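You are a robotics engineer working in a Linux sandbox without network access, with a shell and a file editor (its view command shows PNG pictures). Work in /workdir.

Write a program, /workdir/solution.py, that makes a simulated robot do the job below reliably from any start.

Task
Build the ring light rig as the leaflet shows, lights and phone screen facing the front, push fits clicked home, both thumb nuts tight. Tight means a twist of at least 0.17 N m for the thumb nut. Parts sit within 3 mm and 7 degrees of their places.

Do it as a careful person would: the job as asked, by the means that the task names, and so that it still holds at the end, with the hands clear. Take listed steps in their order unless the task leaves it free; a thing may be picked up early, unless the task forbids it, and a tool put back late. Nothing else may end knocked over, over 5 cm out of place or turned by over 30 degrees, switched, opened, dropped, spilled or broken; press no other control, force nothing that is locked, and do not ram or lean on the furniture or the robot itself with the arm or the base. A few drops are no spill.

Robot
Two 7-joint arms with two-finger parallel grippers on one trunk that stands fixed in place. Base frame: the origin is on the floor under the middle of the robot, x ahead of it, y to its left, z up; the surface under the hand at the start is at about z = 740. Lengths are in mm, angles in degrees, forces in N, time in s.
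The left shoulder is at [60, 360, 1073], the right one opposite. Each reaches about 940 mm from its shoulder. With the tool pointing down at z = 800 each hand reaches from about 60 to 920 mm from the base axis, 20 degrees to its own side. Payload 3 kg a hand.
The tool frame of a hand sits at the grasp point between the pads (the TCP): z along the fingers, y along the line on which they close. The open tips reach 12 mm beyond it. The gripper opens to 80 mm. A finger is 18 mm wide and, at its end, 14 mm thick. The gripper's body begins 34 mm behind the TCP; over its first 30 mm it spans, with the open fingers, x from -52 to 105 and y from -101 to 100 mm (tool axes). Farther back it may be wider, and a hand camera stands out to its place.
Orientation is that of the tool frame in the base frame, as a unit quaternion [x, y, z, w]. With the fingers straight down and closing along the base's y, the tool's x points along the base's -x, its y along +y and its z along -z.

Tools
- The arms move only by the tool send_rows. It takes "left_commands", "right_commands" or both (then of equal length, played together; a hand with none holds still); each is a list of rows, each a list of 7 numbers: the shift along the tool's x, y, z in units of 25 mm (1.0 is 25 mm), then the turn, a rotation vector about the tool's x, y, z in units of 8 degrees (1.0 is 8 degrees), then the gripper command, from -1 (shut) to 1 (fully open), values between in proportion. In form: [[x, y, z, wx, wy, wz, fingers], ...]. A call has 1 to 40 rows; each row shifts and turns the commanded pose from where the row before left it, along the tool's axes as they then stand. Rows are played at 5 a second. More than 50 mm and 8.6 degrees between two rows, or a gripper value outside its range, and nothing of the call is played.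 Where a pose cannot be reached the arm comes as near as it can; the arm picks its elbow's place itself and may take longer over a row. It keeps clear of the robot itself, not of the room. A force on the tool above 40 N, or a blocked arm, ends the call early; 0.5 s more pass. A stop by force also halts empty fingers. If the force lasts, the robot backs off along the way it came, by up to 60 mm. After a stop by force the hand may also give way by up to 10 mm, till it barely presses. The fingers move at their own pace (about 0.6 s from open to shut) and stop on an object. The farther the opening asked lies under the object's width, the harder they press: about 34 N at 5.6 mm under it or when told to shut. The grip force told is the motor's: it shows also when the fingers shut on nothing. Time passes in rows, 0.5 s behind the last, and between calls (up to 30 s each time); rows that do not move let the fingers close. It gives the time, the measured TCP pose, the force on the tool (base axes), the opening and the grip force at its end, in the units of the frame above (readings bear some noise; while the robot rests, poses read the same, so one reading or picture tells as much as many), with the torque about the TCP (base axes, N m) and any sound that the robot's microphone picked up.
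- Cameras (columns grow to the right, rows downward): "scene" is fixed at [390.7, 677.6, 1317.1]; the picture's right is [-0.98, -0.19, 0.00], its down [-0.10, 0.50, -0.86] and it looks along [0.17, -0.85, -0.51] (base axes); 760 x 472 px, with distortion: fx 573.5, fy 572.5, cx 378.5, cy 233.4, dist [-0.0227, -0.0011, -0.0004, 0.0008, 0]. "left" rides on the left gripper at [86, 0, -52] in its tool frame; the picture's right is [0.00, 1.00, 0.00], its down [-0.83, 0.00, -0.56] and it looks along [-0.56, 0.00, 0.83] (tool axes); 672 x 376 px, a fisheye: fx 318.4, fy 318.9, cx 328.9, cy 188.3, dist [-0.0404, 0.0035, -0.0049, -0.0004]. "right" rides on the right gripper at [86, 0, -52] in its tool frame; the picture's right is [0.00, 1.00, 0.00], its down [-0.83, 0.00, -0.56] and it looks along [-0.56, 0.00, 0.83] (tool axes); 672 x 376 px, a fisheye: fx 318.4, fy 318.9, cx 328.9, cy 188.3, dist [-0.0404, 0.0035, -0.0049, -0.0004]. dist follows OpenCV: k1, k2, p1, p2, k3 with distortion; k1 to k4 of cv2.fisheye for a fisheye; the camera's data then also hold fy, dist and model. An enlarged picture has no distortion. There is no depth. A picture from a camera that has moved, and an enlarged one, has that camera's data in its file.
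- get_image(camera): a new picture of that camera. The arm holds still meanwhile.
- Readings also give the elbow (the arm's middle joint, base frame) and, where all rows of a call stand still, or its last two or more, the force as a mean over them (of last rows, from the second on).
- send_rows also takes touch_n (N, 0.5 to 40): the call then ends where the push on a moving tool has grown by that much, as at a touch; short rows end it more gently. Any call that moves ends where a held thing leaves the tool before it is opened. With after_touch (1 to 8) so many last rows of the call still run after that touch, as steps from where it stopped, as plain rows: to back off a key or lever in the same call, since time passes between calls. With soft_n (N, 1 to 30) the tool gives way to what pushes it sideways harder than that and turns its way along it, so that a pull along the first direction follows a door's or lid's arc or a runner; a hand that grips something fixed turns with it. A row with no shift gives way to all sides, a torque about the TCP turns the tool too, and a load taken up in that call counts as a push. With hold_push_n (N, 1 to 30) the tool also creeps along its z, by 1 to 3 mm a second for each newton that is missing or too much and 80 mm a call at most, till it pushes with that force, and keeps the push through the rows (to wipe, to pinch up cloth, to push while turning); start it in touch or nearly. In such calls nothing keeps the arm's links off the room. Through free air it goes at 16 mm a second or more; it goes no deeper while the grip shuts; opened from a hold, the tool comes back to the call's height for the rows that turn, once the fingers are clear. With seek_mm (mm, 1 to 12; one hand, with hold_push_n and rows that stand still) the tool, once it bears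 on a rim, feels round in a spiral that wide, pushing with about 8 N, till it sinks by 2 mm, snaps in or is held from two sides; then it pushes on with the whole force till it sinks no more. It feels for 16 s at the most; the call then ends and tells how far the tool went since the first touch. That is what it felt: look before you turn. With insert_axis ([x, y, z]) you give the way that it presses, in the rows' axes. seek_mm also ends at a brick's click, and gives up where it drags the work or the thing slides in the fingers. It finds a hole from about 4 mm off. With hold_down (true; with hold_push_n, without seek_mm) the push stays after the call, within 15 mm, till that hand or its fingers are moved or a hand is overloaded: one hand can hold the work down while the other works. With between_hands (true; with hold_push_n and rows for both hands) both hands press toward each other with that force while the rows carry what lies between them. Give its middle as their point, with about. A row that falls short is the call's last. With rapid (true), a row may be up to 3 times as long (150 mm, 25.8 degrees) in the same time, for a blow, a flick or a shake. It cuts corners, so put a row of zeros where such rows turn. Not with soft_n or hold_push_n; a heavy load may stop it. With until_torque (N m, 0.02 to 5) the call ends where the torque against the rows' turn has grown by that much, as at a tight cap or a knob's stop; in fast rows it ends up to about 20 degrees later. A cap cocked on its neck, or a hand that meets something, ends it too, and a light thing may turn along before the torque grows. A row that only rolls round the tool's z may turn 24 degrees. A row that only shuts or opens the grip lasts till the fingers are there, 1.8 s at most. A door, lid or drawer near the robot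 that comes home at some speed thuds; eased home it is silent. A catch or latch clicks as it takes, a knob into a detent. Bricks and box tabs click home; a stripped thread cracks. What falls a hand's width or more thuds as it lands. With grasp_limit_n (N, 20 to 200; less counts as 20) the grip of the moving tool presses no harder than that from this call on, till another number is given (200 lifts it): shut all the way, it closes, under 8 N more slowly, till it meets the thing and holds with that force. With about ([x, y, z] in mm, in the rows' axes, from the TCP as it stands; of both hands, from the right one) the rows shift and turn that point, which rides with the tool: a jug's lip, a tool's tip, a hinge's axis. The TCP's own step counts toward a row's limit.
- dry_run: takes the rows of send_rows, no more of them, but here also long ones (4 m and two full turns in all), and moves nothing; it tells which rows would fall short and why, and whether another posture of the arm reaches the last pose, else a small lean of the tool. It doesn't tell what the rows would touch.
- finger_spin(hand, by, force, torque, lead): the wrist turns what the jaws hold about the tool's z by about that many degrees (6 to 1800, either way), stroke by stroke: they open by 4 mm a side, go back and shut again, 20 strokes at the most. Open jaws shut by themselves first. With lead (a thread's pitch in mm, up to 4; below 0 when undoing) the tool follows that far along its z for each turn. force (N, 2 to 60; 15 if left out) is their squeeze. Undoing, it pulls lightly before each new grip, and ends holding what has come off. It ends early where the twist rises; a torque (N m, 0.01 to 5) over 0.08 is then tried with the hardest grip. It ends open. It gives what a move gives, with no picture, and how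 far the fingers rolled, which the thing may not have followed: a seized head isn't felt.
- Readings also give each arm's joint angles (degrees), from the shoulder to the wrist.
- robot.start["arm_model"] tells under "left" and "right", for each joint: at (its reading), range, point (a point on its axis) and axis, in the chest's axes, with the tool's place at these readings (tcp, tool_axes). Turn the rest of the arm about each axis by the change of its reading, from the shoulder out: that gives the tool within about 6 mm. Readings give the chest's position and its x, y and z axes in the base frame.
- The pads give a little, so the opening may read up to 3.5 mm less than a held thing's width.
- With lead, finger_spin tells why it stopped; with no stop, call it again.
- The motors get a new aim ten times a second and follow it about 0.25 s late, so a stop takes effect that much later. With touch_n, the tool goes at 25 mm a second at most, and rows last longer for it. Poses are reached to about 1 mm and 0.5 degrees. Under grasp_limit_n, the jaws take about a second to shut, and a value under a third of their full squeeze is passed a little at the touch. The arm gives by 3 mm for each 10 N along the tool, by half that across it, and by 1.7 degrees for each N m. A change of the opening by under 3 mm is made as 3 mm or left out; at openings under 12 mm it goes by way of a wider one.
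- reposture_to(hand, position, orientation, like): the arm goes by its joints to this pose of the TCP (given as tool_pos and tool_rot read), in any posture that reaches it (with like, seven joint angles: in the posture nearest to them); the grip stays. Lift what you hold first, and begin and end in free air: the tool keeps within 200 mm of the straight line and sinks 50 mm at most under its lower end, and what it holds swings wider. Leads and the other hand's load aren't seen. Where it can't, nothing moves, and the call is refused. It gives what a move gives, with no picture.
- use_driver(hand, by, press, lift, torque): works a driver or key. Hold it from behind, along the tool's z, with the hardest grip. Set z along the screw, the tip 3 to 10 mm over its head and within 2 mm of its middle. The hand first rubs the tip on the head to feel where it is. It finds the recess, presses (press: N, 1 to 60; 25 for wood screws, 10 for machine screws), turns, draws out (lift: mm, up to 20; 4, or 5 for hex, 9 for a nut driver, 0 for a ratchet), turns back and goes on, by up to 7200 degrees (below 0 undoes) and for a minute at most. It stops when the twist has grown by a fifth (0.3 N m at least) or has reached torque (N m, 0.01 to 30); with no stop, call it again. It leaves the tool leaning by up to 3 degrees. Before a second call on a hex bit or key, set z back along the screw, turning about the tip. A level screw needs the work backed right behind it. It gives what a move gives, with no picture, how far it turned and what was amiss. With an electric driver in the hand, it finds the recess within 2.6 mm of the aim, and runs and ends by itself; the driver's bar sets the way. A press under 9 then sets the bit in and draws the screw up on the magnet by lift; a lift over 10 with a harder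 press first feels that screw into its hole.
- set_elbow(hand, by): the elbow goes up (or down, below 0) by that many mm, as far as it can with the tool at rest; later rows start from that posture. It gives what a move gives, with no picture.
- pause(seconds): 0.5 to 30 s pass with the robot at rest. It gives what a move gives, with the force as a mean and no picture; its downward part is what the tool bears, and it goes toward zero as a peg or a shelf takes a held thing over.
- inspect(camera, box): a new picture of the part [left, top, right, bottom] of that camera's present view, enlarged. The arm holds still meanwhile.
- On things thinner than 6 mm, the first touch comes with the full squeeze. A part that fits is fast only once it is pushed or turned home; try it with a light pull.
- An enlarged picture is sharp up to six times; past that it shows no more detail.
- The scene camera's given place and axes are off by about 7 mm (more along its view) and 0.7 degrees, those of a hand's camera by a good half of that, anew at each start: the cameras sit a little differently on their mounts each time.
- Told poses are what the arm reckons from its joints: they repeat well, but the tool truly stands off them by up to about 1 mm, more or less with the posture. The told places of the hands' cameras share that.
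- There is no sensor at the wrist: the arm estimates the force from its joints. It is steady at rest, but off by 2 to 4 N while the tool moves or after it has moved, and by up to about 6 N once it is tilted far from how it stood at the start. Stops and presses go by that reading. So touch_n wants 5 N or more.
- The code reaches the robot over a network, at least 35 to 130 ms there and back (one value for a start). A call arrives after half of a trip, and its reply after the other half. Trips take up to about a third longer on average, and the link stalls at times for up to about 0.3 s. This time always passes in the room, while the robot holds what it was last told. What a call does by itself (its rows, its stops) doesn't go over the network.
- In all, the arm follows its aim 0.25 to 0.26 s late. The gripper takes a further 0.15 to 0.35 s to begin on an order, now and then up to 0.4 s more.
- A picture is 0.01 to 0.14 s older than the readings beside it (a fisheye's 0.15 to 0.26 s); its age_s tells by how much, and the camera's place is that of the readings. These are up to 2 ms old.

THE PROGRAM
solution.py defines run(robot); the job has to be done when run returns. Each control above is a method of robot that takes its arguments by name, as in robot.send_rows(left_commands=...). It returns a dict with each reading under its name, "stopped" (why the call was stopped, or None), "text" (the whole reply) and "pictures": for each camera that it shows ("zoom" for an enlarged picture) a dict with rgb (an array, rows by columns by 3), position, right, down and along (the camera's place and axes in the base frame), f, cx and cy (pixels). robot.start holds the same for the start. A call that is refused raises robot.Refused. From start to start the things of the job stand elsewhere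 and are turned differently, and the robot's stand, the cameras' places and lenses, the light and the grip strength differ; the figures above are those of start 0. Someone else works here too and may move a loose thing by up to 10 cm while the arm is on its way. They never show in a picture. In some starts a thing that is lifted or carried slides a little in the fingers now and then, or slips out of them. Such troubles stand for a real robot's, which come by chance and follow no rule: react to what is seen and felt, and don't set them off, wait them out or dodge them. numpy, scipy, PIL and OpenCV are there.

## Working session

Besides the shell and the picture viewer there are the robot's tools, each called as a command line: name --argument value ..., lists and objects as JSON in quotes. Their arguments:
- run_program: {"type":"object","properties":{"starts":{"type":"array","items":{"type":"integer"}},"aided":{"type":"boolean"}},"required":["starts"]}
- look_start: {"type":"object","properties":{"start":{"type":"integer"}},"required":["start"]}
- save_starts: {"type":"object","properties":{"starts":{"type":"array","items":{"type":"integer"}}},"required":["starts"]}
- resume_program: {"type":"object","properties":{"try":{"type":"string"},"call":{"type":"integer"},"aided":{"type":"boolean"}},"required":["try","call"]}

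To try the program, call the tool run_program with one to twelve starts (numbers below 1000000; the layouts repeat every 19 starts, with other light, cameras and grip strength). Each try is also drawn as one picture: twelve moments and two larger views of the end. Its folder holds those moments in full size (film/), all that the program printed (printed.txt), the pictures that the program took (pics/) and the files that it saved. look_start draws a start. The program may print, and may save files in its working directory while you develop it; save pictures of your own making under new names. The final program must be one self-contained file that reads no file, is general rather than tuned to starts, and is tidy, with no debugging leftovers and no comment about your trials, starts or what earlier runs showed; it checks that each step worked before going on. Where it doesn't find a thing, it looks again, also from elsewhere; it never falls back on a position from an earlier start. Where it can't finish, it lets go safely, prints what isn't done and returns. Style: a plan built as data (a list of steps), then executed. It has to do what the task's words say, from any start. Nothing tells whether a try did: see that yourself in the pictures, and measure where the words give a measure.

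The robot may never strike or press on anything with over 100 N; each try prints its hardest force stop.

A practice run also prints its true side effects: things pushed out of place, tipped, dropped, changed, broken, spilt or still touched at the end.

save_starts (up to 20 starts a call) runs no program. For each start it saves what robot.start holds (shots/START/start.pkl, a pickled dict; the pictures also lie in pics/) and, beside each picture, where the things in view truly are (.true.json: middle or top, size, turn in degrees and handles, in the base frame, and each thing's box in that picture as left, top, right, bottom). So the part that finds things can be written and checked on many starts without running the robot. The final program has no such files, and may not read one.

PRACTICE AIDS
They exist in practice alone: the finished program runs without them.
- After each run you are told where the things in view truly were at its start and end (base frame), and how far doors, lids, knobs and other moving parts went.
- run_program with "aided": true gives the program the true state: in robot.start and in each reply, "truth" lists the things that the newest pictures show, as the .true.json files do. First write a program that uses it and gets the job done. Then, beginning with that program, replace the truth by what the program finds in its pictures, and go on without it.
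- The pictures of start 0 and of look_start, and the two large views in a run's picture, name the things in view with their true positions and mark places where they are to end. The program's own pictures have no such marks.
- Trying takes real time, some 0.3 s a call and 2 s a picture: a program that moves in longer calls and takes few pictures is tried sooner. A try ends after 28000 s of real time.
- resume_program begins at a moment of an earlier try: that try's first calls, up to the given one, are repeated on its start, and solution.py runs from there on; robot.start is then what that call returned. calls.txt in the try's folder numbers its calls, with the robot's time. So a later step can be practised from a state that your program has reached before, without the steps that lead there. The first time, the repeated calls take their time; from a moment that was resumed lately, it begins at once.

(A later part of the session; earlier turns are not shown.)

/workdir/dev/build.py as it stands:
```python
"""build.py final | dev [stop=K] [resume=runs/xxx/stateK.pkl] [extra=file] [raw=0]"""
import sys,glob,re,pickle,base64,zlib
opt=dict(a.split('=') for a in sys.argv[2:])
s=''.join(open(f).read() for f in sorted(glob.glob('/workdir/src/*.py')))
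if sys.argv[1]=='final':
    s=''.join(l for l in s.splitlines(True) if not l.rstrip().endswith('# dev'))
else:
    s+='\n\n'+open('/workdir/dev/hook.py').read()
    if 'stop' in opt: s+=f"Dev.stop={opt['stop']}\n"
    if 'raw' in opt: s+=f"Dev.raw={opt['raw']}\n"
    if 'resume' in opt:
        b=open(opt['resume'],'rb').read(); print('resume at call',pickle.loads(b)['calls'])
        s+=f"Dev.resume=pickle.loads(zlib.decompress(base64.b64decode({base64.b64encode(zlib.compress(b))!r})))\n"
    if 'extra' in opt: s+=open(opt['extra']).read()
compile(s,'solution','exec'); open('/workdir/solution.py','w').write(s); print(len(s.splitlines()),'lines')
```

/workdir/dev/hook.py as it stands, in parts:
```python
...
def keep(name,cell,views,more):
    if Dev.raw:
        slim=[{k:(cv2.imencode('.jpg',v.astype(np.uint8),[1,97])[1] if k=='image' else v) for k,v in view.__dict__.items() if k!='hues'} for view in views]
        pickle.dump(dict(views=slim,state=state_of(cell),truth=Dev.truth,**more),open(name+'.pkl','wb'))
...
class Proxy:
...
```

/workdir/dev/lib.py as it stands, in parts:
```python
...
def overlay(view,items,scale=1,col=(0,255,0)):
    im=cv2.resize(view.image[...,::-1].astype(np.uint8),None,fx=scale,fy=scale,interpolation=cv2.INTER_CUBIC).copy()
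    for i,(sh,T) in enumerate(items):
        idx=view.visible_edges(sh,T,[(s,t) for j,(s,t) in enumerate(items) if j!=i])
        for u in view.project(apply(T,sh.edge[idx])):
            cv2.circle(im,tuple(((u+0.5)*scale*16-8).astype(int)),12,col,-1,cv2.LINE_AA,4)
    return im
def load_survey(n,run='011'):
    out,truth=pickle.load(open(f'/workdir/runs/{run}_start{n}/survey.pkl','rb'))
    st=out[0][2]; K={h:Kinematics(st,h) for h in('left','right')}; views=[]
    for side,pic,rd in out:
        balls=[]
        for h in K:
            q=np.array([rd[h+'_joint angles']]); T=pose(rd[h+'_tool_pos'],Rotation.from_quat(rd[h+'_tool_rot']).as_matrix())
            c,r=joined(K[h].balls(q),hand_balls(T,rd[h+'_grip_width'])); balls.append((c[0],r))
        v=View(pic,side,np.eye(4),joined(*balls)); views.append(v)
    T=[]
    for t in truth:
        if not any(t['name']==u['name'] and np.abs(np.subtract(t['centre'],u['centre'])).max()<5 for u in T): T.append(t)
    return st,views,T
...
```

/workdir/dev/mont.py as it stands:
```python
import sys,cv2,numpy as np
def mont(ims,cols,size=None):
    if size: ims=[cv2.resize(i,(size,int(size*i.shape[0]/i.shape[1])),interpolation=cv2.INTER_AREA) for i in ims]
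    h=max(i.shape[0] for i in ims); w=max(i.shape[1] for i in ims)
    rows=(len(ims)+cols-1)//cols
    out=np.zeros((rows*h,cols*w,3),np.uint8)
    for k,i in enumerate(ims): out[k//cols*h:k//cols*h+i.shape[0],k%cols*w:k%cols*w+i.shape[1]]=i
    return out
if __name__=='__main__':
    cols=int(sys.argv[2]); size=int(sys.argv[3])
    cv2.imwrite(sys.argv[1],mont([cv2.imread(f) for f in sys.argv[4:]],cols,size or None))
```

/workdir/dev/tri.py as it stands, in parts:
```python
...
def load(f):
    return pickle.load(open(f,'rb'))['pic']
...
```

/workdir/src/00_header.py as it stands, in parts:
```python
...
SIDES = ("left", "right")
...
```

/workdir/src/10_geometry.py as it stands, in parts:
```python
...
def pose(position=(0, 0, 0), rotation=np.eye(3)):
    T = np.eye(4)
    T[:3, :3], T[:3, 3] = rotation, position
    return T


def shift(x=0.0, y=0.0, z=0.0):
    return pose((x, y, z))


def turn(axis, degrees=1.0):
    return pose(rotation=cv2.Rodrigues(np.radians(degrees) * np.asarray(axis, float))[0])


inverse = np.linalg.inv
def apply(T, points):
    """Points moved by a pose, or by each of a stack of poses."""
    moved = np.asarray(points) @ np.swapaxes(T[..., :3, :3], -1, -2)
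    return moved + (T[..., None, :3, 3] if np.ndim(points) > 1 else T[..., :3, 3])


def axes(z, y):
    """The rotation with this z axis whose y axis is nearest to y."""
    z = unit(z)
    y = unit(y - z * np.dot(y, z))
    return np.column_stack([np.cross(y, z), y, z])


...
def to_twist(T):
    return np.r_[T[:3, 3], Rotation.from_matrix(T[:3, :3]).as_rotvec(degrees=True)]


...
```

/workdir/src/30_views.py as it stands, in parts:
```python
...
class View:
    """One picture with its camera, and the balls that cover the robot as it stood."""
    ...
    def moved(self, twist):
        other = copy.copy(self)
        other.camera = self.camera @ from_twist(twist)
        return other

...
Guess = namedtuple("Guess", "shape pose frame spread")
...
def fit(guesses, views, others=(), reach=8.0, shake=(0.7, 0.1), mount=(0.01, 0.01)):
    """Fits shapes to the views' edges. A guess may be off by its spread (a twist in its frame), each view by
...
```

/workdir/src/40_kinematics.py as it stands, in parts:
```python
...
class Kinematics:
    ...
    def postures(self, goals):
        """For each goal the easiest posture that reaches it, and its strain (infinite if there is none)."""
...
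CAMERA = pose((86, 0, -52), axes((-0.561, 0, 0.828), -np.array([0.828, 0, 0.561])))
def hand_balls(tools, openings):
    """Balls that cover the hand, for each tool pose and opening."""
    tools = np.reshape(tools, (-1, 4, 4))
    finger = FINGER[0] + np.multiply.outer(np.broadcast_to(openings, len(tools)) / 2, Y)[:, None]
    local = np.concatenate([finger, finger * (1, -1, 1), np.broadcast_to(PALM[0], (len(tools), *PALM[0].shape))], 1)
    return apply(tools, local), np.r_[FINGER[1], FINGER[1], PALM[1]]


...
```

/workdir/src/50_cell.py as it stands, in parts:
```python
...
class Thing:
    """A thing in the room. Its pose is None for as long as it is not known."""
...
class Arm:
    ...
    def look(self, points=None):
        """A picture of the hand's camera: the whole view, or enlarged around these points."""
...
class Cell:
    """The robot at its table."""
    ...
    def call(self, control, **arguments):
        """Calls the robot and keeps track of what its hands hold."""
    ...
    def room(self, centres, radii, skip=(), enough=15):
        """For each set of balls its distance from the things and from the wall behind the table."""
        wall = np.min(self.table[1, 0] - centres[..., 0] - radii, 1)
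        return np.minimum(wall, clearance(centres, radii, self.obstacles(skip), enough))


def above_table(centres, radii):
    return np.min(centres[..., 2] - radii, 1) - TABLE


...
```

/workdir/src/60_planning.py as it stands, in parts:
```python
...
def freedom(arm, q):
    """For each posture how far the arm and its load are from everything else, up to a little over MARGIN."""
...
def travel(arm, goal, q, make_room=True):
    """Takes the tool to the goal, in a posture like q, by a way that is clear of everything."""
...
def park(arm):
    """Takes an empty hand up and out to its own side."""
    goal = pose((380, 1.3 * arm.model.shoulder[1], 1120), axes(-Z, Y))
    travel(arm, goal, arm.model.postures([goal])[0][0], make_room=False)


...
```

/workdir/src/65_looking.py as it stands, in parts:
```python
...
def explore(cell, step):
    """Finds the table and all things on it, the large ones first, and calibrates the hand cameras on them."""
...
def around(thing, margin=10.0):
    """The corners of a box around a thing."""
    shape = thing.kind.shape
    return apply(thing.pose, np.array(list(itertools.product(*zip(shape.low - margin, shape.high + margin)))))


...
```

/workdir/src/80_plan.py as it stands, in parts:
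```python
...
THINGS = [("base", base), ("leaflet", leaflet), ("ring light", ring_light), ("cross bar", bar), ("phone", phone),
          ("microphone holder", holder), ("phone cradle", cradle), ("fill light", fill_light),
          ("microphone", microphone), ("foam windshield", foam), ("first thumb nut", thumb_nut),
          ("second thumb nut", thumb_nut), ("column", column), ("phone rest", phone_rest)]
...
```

```bash
cd /workdir/dev && cat >> lib.py <<'EOF'
_K={}
def kind_of(name):
    f=dict(THINGS)[name]
    if f not in _K: _K[f]=f()
    return _K[f]
def load_look(run,k):
    d=pickle.load(open(f'/workdir/runs/{run}/look{k:03}.pkl','rb')); vs=[]
    for s in d['views']:
        v=View.__new__(View); v.__dict__.update(s); v.image=cv2.imdecode(s['image'],1).astype(np.float32); vs.append(v)
    d['views']=vs; d['at']={n:t['pose'] for n,t in d['state']['things'].items()}; return d
def show(views,items,f='/tmp/o.png',cols=2,scale=1):
    ims=[overlay(v,items,scale) for v in views]; h=max(i.shape[0] for i in ims); ims=[np.pad(i,((0,h-i.shape[0]),(0,0),(0,0))) for i in ims]
    ims+=[0*ims[0]]*(-len(ims)%cols); cv2.imwrite(f,np.vstack([np.hstack(ims[k:k+cols]) for k in range(0,len(ims),cols)]))
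EOF
cat > c1.py <<'EOF'
from lib import *
run='012_start1'; B=kind_of('base'); C=kind_of('column')
T=shift(625,125,740)@turn(Z,-90)
L={k:load_look(run,k) for k in (1,2,3,5,6,7,8)}
vs=L[3]['views']+L[7]['views']
col=T@shift(0,10,20)
fix=lambda k,T:Guess(k.shape,T,T,np.array([.3,.3,.1,.05,.05,.3]))
for name,v in [('3r',L[3]['views'][0]),('7l',L[7]['views'][0]),('7r',L[7]['views'][1]),('6l',L[6]['views'][0]),('6r',L[6]['views'][1]),('5l',L[5]['views'][0])]:
    g=[fix(B,T)]+([fix(C,col)] if name[0]=='7' else [])
    oth=[(C.shape,L[int(name[0])]['poses'][0])] if name[0] in '56' else []
    r=fit(g,[v],oth,10,(0.01,0.01),(4,0.5)); m=r.mounts[SIDES.index(v.side)]
    p=apply(T,(0,10,35)); v2=v.moved(m)
    print(name,r.support,m,'peg shift',apply(inverse(v2.camera),p)-apply(inverse(v.camera),p),'dist',np.linalg.norm(p-v.eye).round())
for k in L: print(k,[ (v.side,to_twist(inverse(pose(L[k]['state']['reading'][v.side+'_tool_pos'],Rotation.from_quat(L[k]['state']['reading'][v.side+'_tool_rot']).as_matrix())@CAMERA@L[k]['state']['arms'][SIDES.index(v.side)]['mount'])@v.camera)) for v in L[k]['views'][-2:]]) if k>1 else 0
EOF
python3 c1.py
```

```text
3r [0.64] [-0.32 -1.49  1.52 -0.11 -0.01 -0.19] peg shift [ 0.32  1.21 -1.5 ] dist 142.0
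7l [0.62 0.67] [ 0.87 -2.41  3.81 -0.12 -0.41  0.25] peg shift [ 1.39  1.69 -3.89] dist 322.0
7r [0.82 0.71] [-0.14 -1.07  2.   -0.04 -0.02 -0.11] peg shift [ 0.25  0.94 -2.01] dist 200.0
6l [0.46] [ 0.48 -4.    1.82 -0.4  -0.31  0.2 ] peg shift [ 1.26  1.74 -1.92] dist 322.0
6r [0.56] [-0.11  0.84  4.09  0.44 -0.08 -0.17] peg shift [ 0.44  0.58 -3.9 ] dist 192.0
5l [0.49] [-1.24 -2.59  4.22 -0.18 -0.08  0.22] peg shift [ 1.69  1.55 -4.26] dist 322.0
2 [('right', array([-0.14, -0.62, -1.07, -0.3 , -0.08, -0.06]))]
3 [('right', array([-0.21,  0.39,  0.11, -0.04,  0.08,  0.09]))]
5 [('left', array([ 0.52,  0.37, -0.55, -0.01,  0.16, -0.08])), ('right', array([-0.3 ,  0.28, -0.06,  0.04,  0.13,  0.06]))]
6 [('left', array([ 0.49,  0.37, -0.46, -0.01,  0.16, -0.08])), ('right', array([-0.66,  0.86,  0.01,  0.08,  0.1 ,  0.05]))]
7 [('left', array([ 0.43,  0.29, -0.47, -0.01,  0.16, -0.08])), ('right', array([-0.45,  0.3 , -0.07, -0.02,  0.13,  0.08]))]
8 [('left', array([-0.12, -0.85, -0.69, -0.2 , -0.14,  0.01]))]
```

```bash
cd /workdir && cat > dev/x1.py <<'EOF'
def run(robot):
    robot=Proxy(robot); cell=Cell(robot,{name:Thing(name,kind()) for name,kind in THINGS}); explore(cell,None)
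    global trace_call
    trace_call=lambda *a:0
    b=cell.things['base']; focus=apply(b.pose,(0,10,25)); rng=np.random.default_rng(0); views=[]; reads=[]
    for arm in cell.arms:
        park(arm.other); n=0
        for _ in range(3000):
            far=[140,200,300,420][n%4]; out=(turn(Z,rng.uniform(0,360))@turn(Y,-rng.uniform(25,85)))[:3,0]
            T=pose(focus+far*out,axes(-out,Z))@turn(Z,rng.uniform(0,360))@inverse(CAMERA)
            h=hand_balls(T,80)
            if min(cell.room(*h,enough=40)[0],above_table(*h)[0])<25: continue
            q,s=arm.model.postures([T])
            if not s[0]<3 or freedom(arm,q)[0]<22: continue
            try: travel(arm,T,q[0])
            except Trouble: continue
            views+=[arm.look(),arm.look(around(b))]; reads+=[dict(tool=arm.tool,goal=T,q=arm.joints)]*2; n+=1
            if n==8: break
    keep('calib',cell,views,dict(reads=reads))
    arm=cell.arms[1]; T=pose(focus+(0,0,70),axes(-Z,Y)); travel(arm,T,arm.model.postures([T])[0][0]); views=[]; reads=[]
    for d in [(0,0,0),(0,0,0),(1,0,0),(1,0,0),(-1,0,0),(-1,0,0),(0,.5,0),(0,.5,0),(0,-.5,0),(0,-.5,0),(0,0,1),(0,0,-1),(0,0,-20),(0,0,20),(20,0,0),(-20,0,0)]:
        cell.call('send_rows',right_commands=[[*(np.array(d)/25).tolist(),0,0,0,1]]); r0=arm.tool
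        views.append(arm.look(around(b))); reads.append(dict(d=d,r0=r0,tool=arm.tool,q=arm.joints))
    keep('noise',cell,views,dict(reads=reads))
EOF
python3 dev/build.py dev extra=dev/x1.py; python3 -c "
import json;[print(t['name'],t.get('size')) for t in (lambda d:d if isinstance(d,list) else d.get('things',d))(json.load(open('/workdir/shots/1/pics/000_scene.true.json')))]" 2>&1 | head -20; ls shots/1/pics
```

```text
1983 lines
weighted base [180.0, 140.0, 42.0]
cross bar [290.0, 84.0, 31.0]
microphone holder [88.0, 28.0, 32.0]
fill light [95.0, 28.0, 52.0]
pink phone [70.0, 9.0, 142.0]
square column [24.0, 24.0, 124.0]
thumb nut [25.0, 25.0, 16.0]
thumb nut [25.0, 25.0, 16.0]
microphone [22.0, 22.0, 71.0]
foam windshield [37.0, 37.0, 46.0]
ring light [157.0, 24.0, 184.0]
phone cradle [79.0, 28.0, 54.0]
phone rest [100.0, 60.0, 30.0]
000_left.json
000_left.png
000_left.true.json
000_right.json
000_right.png
000_right.true.json
000_scene.json
000_scene.png
000_scene.true.json
```

run_program --starts '[1]' --aided true

```text
start 1: the program ran to its end; ended at 176 s after 143 calls; force stops 0; side effects: none; picture: runs/013_start1/film.png
truly, at the start (base frame, mm): weighted base middle [706.0, -244.0, 761.0], turned 64.0 degrees; cross bar middle [702.0, -45.0, 756.0], turned 177.0 degrees; microphone holder middle [451.0, -159.0, 756.0], turned -106.0 degrees; fill light middle [499.0, 124.0, 766.0], turned -102.0 degrees; pink phone middle [676.0, -448.0, 823.0], turned -61.0 degrees; square column middle [573.0, -419.0, 802.0], turned -123.0 degrees; thumb nut middle [552.0, -213.0, 748.0], turned 33.0 degrees; thumb nut middle [555.0, -323.0, 748.0], turned -131.0 degrees; microphone middle [473.0, 12.0, 751.0], turned 21.0 degrees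; foam windshield middle [769.0, 124.0, 758.0], turned -164.0 degrees; ring light middle [741.0, -602.0, 752.0], turned -90.0 degrees; phone cradle middle [515.0, -550.0, 753.0], turned -62.0 degrees; phone rest middle [676.0, -448.0, 755.0], turned -61.0 degrees
truly, at the end (base frame, mm): weighted base middle [706.0, -244.0, 761.0], turned 64.0 degrees; cross bar middle [702.0, -45.0, 756.0], turned 177.0 degrees; microphone holder middle [451.0, -159.0, 756.0], turned -106.0 degrees; fill light middle [499.0, 124.0, 766.0], turned -102.0 degrees; pink phone middle [676.0, -448.0, 823.0], turned -61.0 degrees; square column middle [573.0, -419.0, 802.0], turned -123.0 degrees; thumb nut middle [552.0, -213.0, 748.0], turned 33.0 degrees; thumb nut middle [555.0, -323.0, 748.0], turned -131.0 degrees; microphone middle [473.0, 12.0, 751.0], turned 21.0 degrees; foam windshield middle [769.0, 124.0, 758.0], turned -164.0 degrees; ring light middle [741.0, -602.0, 752.0], turned -90.0 degrees; phone cradle middle [515.0, -550.0, 753.0], turned -62.0 degrees; phone rest middle [676.0, -448.0, 755.0], turned -61.0 degrees; leaflet middle [995.0, -247.0, 873.0], turned -89.0 degrees
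[1 t3]   r repost   -> [568.8, -484.8, 1154.2] F[2.2, -1.1, 0.1] M[0.21, 0.18, 0.02] w79.9 dq1
[2 t6]   r repost   -> [572.5, -560.6, 1104.3] F[0.9, -0.7, 0.5] M[0.12, 0.08, 0.06] w79.9 dq2
[5 t11]   l repost   -> [579.7, 186.2, 1068.8] F[-1.3, -1.3, -1.3] M[0.16, -0.03, 0.25] w79.9 dq3
[6 t14]   l repost   -> [572.1, 205.5, 1104.5] F[-0.4, -0.4, -0.5] M[0.09, -0.12, -0.08] w79.9 dq2
[9 t18]   l repost   -> [488.8, 161.8, 1119.1] F[-0.7, 0.0, -0.2] M[0.16, -0.12, 0.1] w79.9 dq0
[10 t21]   l repost   -> [385.4, 141.4, 1137.5] F[1.4, -0.5, -1.0] M[-0.01, 0.16, 0.1] w79.9 dq1
[13 t25]   r repost   -> [576.2, -204.5, 1099.8] F[0.8, -1.0, -0.1] M[0.05, -0.12, -0.09] w79.9 dq1
[16 t30]   r repost   -> [388.9, -393.1, 1145.0] F[0.6, -0.1, 0.7] M[0.09, 0.01, -0.04] w79.9 dq0
[18 t31] #1 survey table [ 400. -895.] mounts [array([-0.9, -0.5,  1.4, -0.2, -0. , -0.2]), array([ 2.5, -0.4,  0.3, -0.3,  0.2,  0.4])]
      base [ 706. -243.  761.] up [-0.  0.  1.] vs truth [0.1 0.8 0.4] (z [740.0
      leaflet [ 997. -247.  873.] up [ 0. -0.  1.] 
      ring light [ 742. -603.  752.] up [ 0. -1.  0.] vs truth [ 1.1 -0.9 -0. ] (z [74
      cross bar [701. -43. 756.] up [ 0. -0.  1.] vs truth [-0.5  1.5 -0.4] (z [74
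      phone [ 677. -448.  823.] up [-0. -0.  1.] vs truth [ 0.7 -0.2 -0. ] (z [75
      microphone holder [ 450. -158.  756.] up [0. 0. 1.] vs truth [-0.9  1.  -0.2] (z [74
      phone cradle [ 515. -551.  753.] up [ 0.   1.  -0.1] vs truth [-0.4 -0.7 -0.3] (z [73
      fill light [498. 127. 766.] up [0. 0. 1.] vs truth [-1.4  2.6 -0.1] (z [74
      microphone [472.  13. 751.] up [-0. -1. -0.] vs truth [-1.3  1.2  0. ] (z [74
      foam windshield [769. 125. 759.] up [ 0. -1.  0.] vs truth [0.2 1.2 0.7] (z [739.0
      first thumb nut [ 552. -212.  748.] up [-0.  0.  1.] vs truth [0.1 0.9 0.1] (z [740.0
      second thumb nut [ 555. -323.  748.] up [-0. -0.  1.] vs truth [-0.1  0.3  0. ] (z [74
      column [ 573. -419.  802.] up [-0.  0.  1.] vs truth [ 0.2 -0.4  0. ] (z [74
      phone rest [ 677. -446.  755.] up [-0.  0.  1.] vs truth [ 0.8  1.6 -0. ] (z [74
```

```bash
cd /workdir/dev && sed -i "s|def load_look(run,k):|def load_look(run,k):\n    k=f'look{k:03}' if isinstance(k,int) else k|; s|{run}/look{k:03}.pkl|{run}/{k}.pkl|" lib.py && cat > c2.py <<'EOF'
from lib import *
run='013_start1'; B=kind_of('base')
d=load_look(run,'noise'); T=d['at']['base']; M=d['state']['arms'][1]['mount']
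fix=lambda k,T:Guess(k.shape,T,T,np.array([.01,.01,.01,.01,.01,.01]))
cmd=np.zeros(3); first=None
for v,r in zip(d['views'],d['reads']):
    cmd+=np.array(r['d'])*(-1,1,-1)
    m=fit([fix(B,T)],[v],[],6,(0.01,0.01),(4,0.01)).mounts[1]
    cam=v.camera@inverse(M)@inverse(CAMERA); seen=v.moved(m).camera@inverse(M)@inverse(CAMERA)
    if first is None: first=seen[:3,3].copy()
    print(r['d'],'r0',r['r0'][:3,3]-cmd-first,'rest',r['tool'][:3,3]-cmd-first,'cam',cam[:3,3]-cmd-first,'seen',seen[:3,3]-cmd-first,'rot',to_twist(inverse(cam)@r['tool'])[3:])
EOF
python3 c2.py
```

```text
(0, 0, 0) r0 [-0.65  0.37  1.51] rest [-0.65  0.37  1.51] cam [-0.13  0.15  2.01] seen [0. 0. 0.] rot [ 0.17 -0.1  -0.04]
(0, 0, 0) r0 [-0.65  0.37  1.51] rest [-0.65  0.37  1.51] cam [-0.13  0.15  2.  ] seen [-0.01 -0.    0.01] rot [ 0.17 -0.1  -0.04]
(1, 0, 0) r0 [-0.95  0.17  1.51] rest [-0.95  0.17  1.41] cam [-0.53 -0.36  1.91] seen [-0.37 -0.38 -0.01] rot [ 0.16  0.02 -0.03]
(1, 0, 0) r0 [-0.95  0.77  1.41] rest [-0.85  0.67  1.51] cam [-0.53  0.17  1.8 ] seen [-0.21  0.07  0.01] rot [ 0.19  0.01 -0.03]
(-1, 0, 0) r0 [-0.95  0.07  1.41] rest [-0.95  0.17  1.41] cam [-0.84 -0.34  1.8 ] seen [-0.35 -0.41  0.02] rot [ 0.18  0.01 -0.03]
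(-1, 0, 0) r0 [-0.75  0.37  1.61] rest [-0.75  0.37  1.61] cam [-0.03  0.26  1.8 ] seen [ 0.02 -0.    0.07] rot [ 0.18 -0.1  -0.03]
(0, 0.5, 0) r0 [-0.75 -0.13  1.61] rest [-0.75 -0.13  1.61] cam [-0.04 -0.24  1.8 ] seen [ 0.01 -0.52  0.04] rot [ 0.18  0.01 -0.03]
(0, 0.5, 0) r0 [-1.15  1.07  1.61] rest [-1.05  0.97  1.61] cam [-0.63  0.52  2.1 ] seen [-0.37  0.37  0.02] rot [ 0.16 -0.1  -0.05]
(0, -0.5, 0) r0 [-0.65 -0.13  1.61] rest [-0.65 -0.03  1.61] cam [-0.22 -0.25  1.93] seen [-0.01 -0.49  0.05] rot [ 0.17  0.03 -0.03]
(0, -0.5, 0) r0 [-0.65  0.47  1.61] rest [-0.75  0.57  1.61] cam [-0.22  0.35  1.93] seen [-0.01  0.03  0.03] rot [ 0.17  0.03 -0.03]
(0, 0, 1) r0 [-0.65  0.47  1.51] rest [-0.65  0.47  1.71] cam [-0.23  0.34  1.91] seen [0.02 0.03 0.09] rot [ 0.18 -0.1  -0.05]
(0, 0, -1) r0 [-0.55  0.47  2.11] rest [-0.55  0.37  1.91] cam [-0.14  0.34  1.99] seen [0.01 0.06 0.04] rot [ 0.16  0.   -0.03]
(0, 0, -20) r0 [-1.15  0.27  0.31] rest [-1.15  0.17  1.31] cam [-0.75  0.17  1.78] seen [-0.47 -0.26 -0.19] rot [ 0.19 -0.   -0.03]
(0, 0, 20) r0 [-0.75  0.57  1.81] rest [-1.05  0.47  1.51] cam [-0.44  0.26  1.9 ] seen [-0.27 -0.02 -0.02] rot [ 0.18  0.01 -0.03]
(20, 0, 0) r0 [-1.15  0.77  0.81] rest [-1.15  0.57  1.01] cam [-0.53  0.15  1.51] seen [-0.41  0.08 -0.5 ] rot [ 0.17  0.02 -0.03]
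(-20, 0, 0) r0 [-0.35  0.37  1.41] rest [-0.75  0.57  1.01] cam [-0.53  0.04  1.4 ] seen [-0.22 -0.12 -0.33] rot [ 0.16 -0.1  -0.03]
```

```bash
cd /workdir/dev && cat > c3.py <<'EOF'
from lib import *
run='013_start1'; B=kind_of('base')
d=load_look(run,'calib'); at=d['at']; vs=d['views']
names=[n for n in at if kind_of(n).pinches]
oth=[(kind_of(n).hull,at[n]) for n in at if n!='base']
T=pose((706,-244,740),at['base'][:3,:3])
fix=lambda k,T:Guess(k.shape,T,T,np.array([.01,.01,.01,.01,.01,.01]))
for v,r in zip(vs,d['reads']):
    f=fit([fix(B,T)],[v],oth,8,(0.01,0.01),(5,0.6)); m=f.mounts[SIDES.index(v.side)]
    p=apply(T,(0,10,25)); v2=v.moved(m)
    print(v.side[0],'W' if v.fisheye else 'z',f.support,m,'peg shift',apply(inverse(v2.camera),p)-apply(inverse(v.camera),p),'dist',np.linalg.norm(p-v.eye).round(),'el %.0f'%np.degrees(np.arcsin(-v.camera[2,2])))
EOF
python3 c3.py
```

```text
l W [0.6] [-0.06 -4.13  4.46 -0.85  0.08 -0.04] peg shift [-0.14  2.14 -4.42] dist 139.0 el 73
l z [0.65] [-0.29 -4.28  4.44 -0.83  0.1  -0.03] peg shift [ 0.06  2.34 -4.4 ] dist 139.0 el 73
l W [0.61] [ 0.93 -2.67  4.03 -0.34 -0.21 -0.27] peg shift [-0.22  1.53 -4.02] dist 200.0 el 60
l z [0.61] [ 1.88 -3.52  3.95 -0.47 -0.5  -0.31] peg shift [-0.2   1.93 -3.94] dist 200.0 el 60
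l W [0.7] [-0.53 -0.46  2.71  0.04  0.   -0.18] peg shift [ 0.5   0.67 -2.71] dist 299.0 el 37
l z [0.55] [-0.85  0.15  3.1   0.24 -0.03 -0.19] peg shift [ 1.01  1.1  -3.1 ] dist 299.0 el 37
l W [0.7] [-0.17 -3.37  0.79 -0.3   0.1   0.26] peg shift [-0.54  1.14 -0.78] dist 418.0 el 43
l z [0.55] [-1.35 -7.49  1.89 -0.71  0.16  0.51] peg shift [ 0.22  2.28 -1.84] dist 418.0 el 43
l W [0.57] [-1.12 -3.28  4.55 -0.57  0.38 -0.11] peg shift [ 0.23  1.95 -4.52] dist 139.0 el 82
l z [0.61] [-1.34 -3.64  4.57 -0.63  0.39 -0.16] peg shift [ 0.43  2.17 -4.53] dist 139.0 el 82
l W [0.57] [ 0.26 -2.76  4.29 -0.32 -0.06 -0.06] peg shift [-0.07  1.68 -4.28] dist 199.0 el 83
l z [0.62] [-0.13 -4.84  4.16 -0.77 -0.03 -0.07] peg shift [ 0.22  2.22 -4.12] dist 199.0 el 83
l W [0.65] [-2.41 -1.35  3.3   0.06  0.34  0.09] peg shift [ 0.66  1.66 -3.29] dist 299.0 el 57
l z [0.58] [-4.84 -2.04  3.65  0.02  0.66  0.11] peg shift [ 1.42  2.16 -3.61] dist 299.0 el 57
l W [0.7] [-0.81 -2.5   3.18 -0.09  0.   -0.05] peg shift [ 0.79  1.87 -3.19] dist 419.0 el 69
l z [0.6] [-5.51 -2.84  3.79 -0.04  0.5  -0.11] peg shift [ 1.91  2.56 -3.76] dist 419.0 el 69
r W [0.57] [-0.84 -2.1   1.88 -0.55  0.15  0.  ] peg shift [ 0.48  0.78 -1.88] dist 141.0 el 83
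r z [0.62] [-1.04 -2.7   1.81 -0.67  0.16 -0.03] peg shift [ 0.66  1.07 -1.8 ] dist 141.0 el 83
r W [0.58] [-1.08 -1.68  1.81 -0.31  0.18 -0.01] peg shift [ 0.45  0.59 -1.82] dist 201.0 el 83
r z [0.6] [-1.24 -2.78  1.69 -0.5   0.17  0.01] peg shift [ 0.66  1.03 -1.69] dist 201.0 el 83
r W [0.62] [ 0.15  0.48  2.07 -0.04 -0.09 -0.03] peg shift [ 0.32 -0.68 -2.06] dist 301.0 el 83
r z [0.61] [ 2.21  1.89  1.53  0.29 -0.52 -0.1 ] peg shift [ 0.5  -0.36 -1.49] dist 301.0 el 83
r W [0.68] [-1.85  0.5  -0.45  0.1   0.09  0.08] peg shift [1.16 0.23 0.45] dist 420.0 el 51
r z [0.56] [-5.02  3.    0.21  0.52  0.4   0.18] peg shift [ 2.11  0.79 -0.19] dist 420.0 el 51
r W [0.56] [ 0.53 -2.44  2.1  -0.67 -0.32 -0.16] peg shift [ 0.23  0.81 -2.07] dist 141.0 el 68
r z [0.6] [ 0.31 -2.61  2.   -0.64 -0.31 -0.19] peg shift [ 0.44  1.06 -1.97] dist 141.0 el 68
r W [0.58] [-1.83 -2.83  1.55 -0.45  0.37  0.31] peg shift [ 0.55  1.28 -1.56] dist 200.0 el 55
r z [0.58] [-2.37 -2.86  1.36 -0.37  0.44  0.38] peg shift [ 0.83  1.59 -1.37] dist 200.0 el 55
r W [0.58] [ 0.3  -0.74  2.14 -0.06 -0.03  0.04] peg shift [-0.14  0.43 -2.14] dist 301.0 el 75
r z [0.58] [ 1.47 -3.37  1.53 -0.4  -0.31 -0.15] peg shift [ 0.17  1.28 -1.51] dist 301.0 el 75
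r W [0.69] [-1.16  0.76 -0.38  0.02  0.03 -0.11] peg shift [ 0.95 -0.62  0.37] dist 421.0 el 51
r z [0.51] [-1.13  4.33  0.01  0.57 -0.04 -0.32] peg shift [ 1.46 -0.14  0.02] dist 421.0 el 51
```

```bash
cd /workdir/dev && cat > c4.py <<'EOF'
from lib import *
d=load_look('013_start1','look001'); vs=d['views']
ims=[cv2.resize(v.image[215:376,100:580,::-1].astype(np.uint8),None,fx=3,fy=3,interpolation=cv2.INTER_CUBIC) for v in (vs[4],vs[2])]
ims=[(255*(i/255.)**0.6).astype(np.uint8) for i in ims]
cv2.imwrite('/tmp/o.png',np.vstack(ims))
EOF
python3 c4.py; cat ../start0/pics/000_right.json | tr -d ' \n' | cut -c1-600
```

```text
{"position":[333.4,-334.8,1092.2],"right":[0.0011,1.0,-0.0],"down":[0.8272,-0.0008,0.562],"along":[0.562,-0.0006,-0.8272],"f":318.4,"cx":328.9,"cy":188.3,"fy":318.9,"dist":[-0.0404,0.0035,-0.0049,-0.0004],"model":"fisheye","age_s":0.21}
```

View /tmp/o.png

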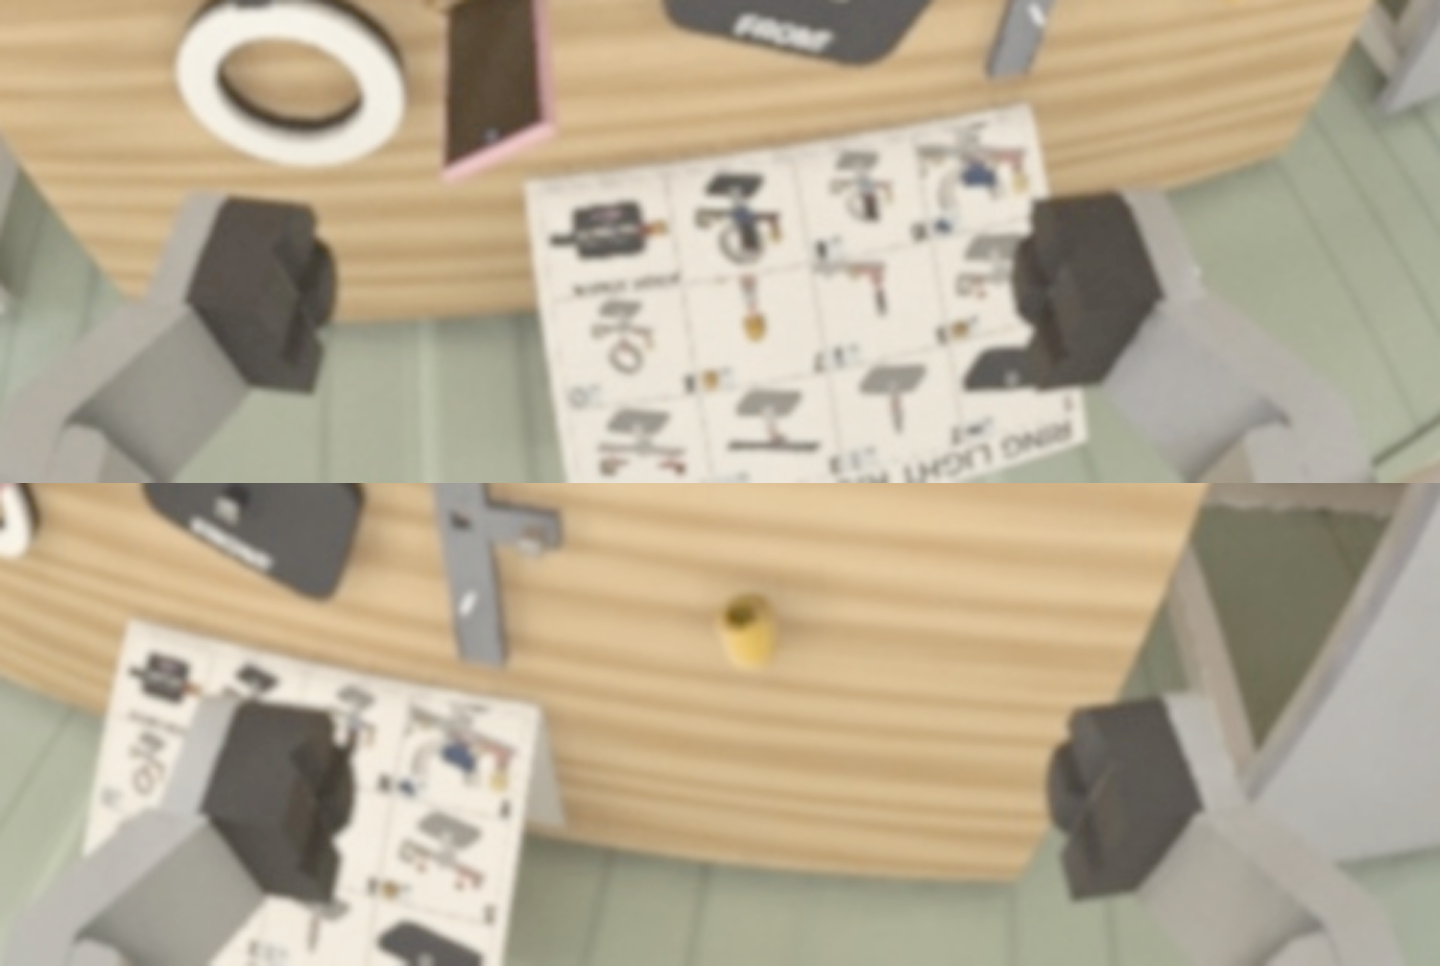

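```bash
cd /workdir/dev && cat > c5.py <<'EOF'
from lib import *
run='013_start1'; B=kind_of('base')
d=load_look(run,'calib'); at=d['at']; vs=d['views']
names=[n for n in at if kind_of(n).pinches]
fix=lambda k,T:Guess(k.shape,T,T,np.array([.01,.01,.01,.01,.01,.01]))
def flat(n,s=2):
    T=at[n]; k=kind_of(n); return Guess(k.shape,T,pose(apply(T,k.shape.middle)),np.array([s,s,.1,.1,.1,s]))
def test(idx,use):
    t0=time.time(); oth=[(kind_of(n).hull,at[n]) for n in at if n not in use]
    r=fit([flat(n) for n in use],[vs[i] for i in idx],oth,8,(0.5,0.05),(4,0.5)); T=r.poses[0]
    print(idx,len(use),'%.1fs'%(time.time()-t0),r.mounts.ravel(),to_twist(T))
    oth=[(kind_of(n).hull,at[n]) for n in at if n!='base']; out=[]
    for v in vs[1::2]:
        v=v.moved(r.mounts[SIDES.index(v.side)]); m=fit([fix(B,T)],[v],oth,5,(0.01,0.01),(3,0.2)).mounts[SIDES.index(v.side)]
        p=apply(T,(0,10,25)); out.append(apply(inverse(v.moved(m).camera),p)-apply(inverse(v.camera),p))
    print(np.array(out).T.round(1))
test(list(range(0,32,2)),names)
test([2,10,18,26],names)
test([2,10,18,26],['base'])
test([2,4,10,18,20,26],names)
EOF
python3 c5.py
```

```text
[0, 2, 4, 6, 8, 10, 12, 14, 16, 18, 20, 22, 24, 26, 28, 30] 12 1.3s [-0.62 -1.67  3.44 -0.09  0.05  0.01 -0.57  0.07  1.16  0.04 -0.    0.05] [ 706.02 -243.51  740.38    0.6     0.46   64.39]
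[[ 0.  -0.2  0.4  0.5  0.1  0.3  1.   1.6  0.5  0.5  0.1  1.1  0.5  0.4  0.2  0.6]
 [ 0.4  0.7  0.1  0.9  0.1  0.5  0.4  1.1  0.5  0.5  0.   0.2  0.7  0.9  0.9 -0.2]
 [-0.8 -0.   0.9  1.5 -0.8 -0.4  0.   0.1 -0.4 -0.3 -0.   1.  -0.5 -0.3 -0.1  1.5]]
[2, 10, 18, 26] 12 0.3s [-0.57 -1.59  3.33 -0.08  0.02 -0.09 -0.95 -0.14  1.67 -0.02  0.09 -0.01] [ 705.74 -243.26  740.4     0.74    0.54   64.45]
[[ 0.1 -0.   0.3  0.4 -0.1  0.3  0.6  1.1  0.4  0.5  0.5  1.1  0.6  0.3  0.5  1. ]
 [ 0.1  0.5  0.3  0.6 -0.1  0.3  0.3  0.9  0.1  0.1  0.4  0.4  0.5  0.6  0.8  0.3]
 [-0.9  0.   1.   1.3 -0.8 -0.5  0.   0.   0.1  0.2  0.5  1.5 -0.1  0.1  0.4  2. ]]
[2, 10, 18, 26] 1 0.0s [ 0.43 -2.61  3.67 -0.33 -0.14 -0.04 -1.44 -1.74  1.46 -0.36  0.23  0.25] [ 705.83 -243.68  740.37    0.86    0.59   64.33]
[[ 0.4 -0.   0.5 -0.   0.4  0.4  0.9  1.   0.   0.3  0.7  2.1  0.   0.2  0.4  1.8]
 [ 0.   0.4  0.3  1.8 -0.1  0.4  1.   2.2 -0.2  0.2  0.4  1.6 -0.1  0.6  1.2  1.1]
 [-0.5  0.2  0.9  1.6 -0.5 -0.1  0.1  0.1 -0.1  0.1  0.1  1.1 -0.3  0.2  0.1  0.9]]
[2, 4, 10, 18, 20, 26] 12 0.5s [-0.58 -1.5   2.94 -0.08  0.05 -0.01 -0.4   0.1   1.56  0.05 -0.03  0.03] [ 705.76 -243.3   740.4     0.74    0.52   64.37]
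[[ 0.2  0.   0.4  0.6 -0.   0.4  0.8  1.3  0.6  0.6  0.3  0.8  0.8  0.4  0.4  0.6]
 [ 0.2  0.6  0.4  0.7 -0.   0.4  0.4  1.   0.2  0.1  0.2  0.1  0.5  0.6  0.7  0. ]
 [-1.3 -0.4  0.6  1.  -1.2 -0.9 -0.4 -0.3 -0.   0.1  0.4  1.4 -0.2  0.   0.4  2. ]]
```

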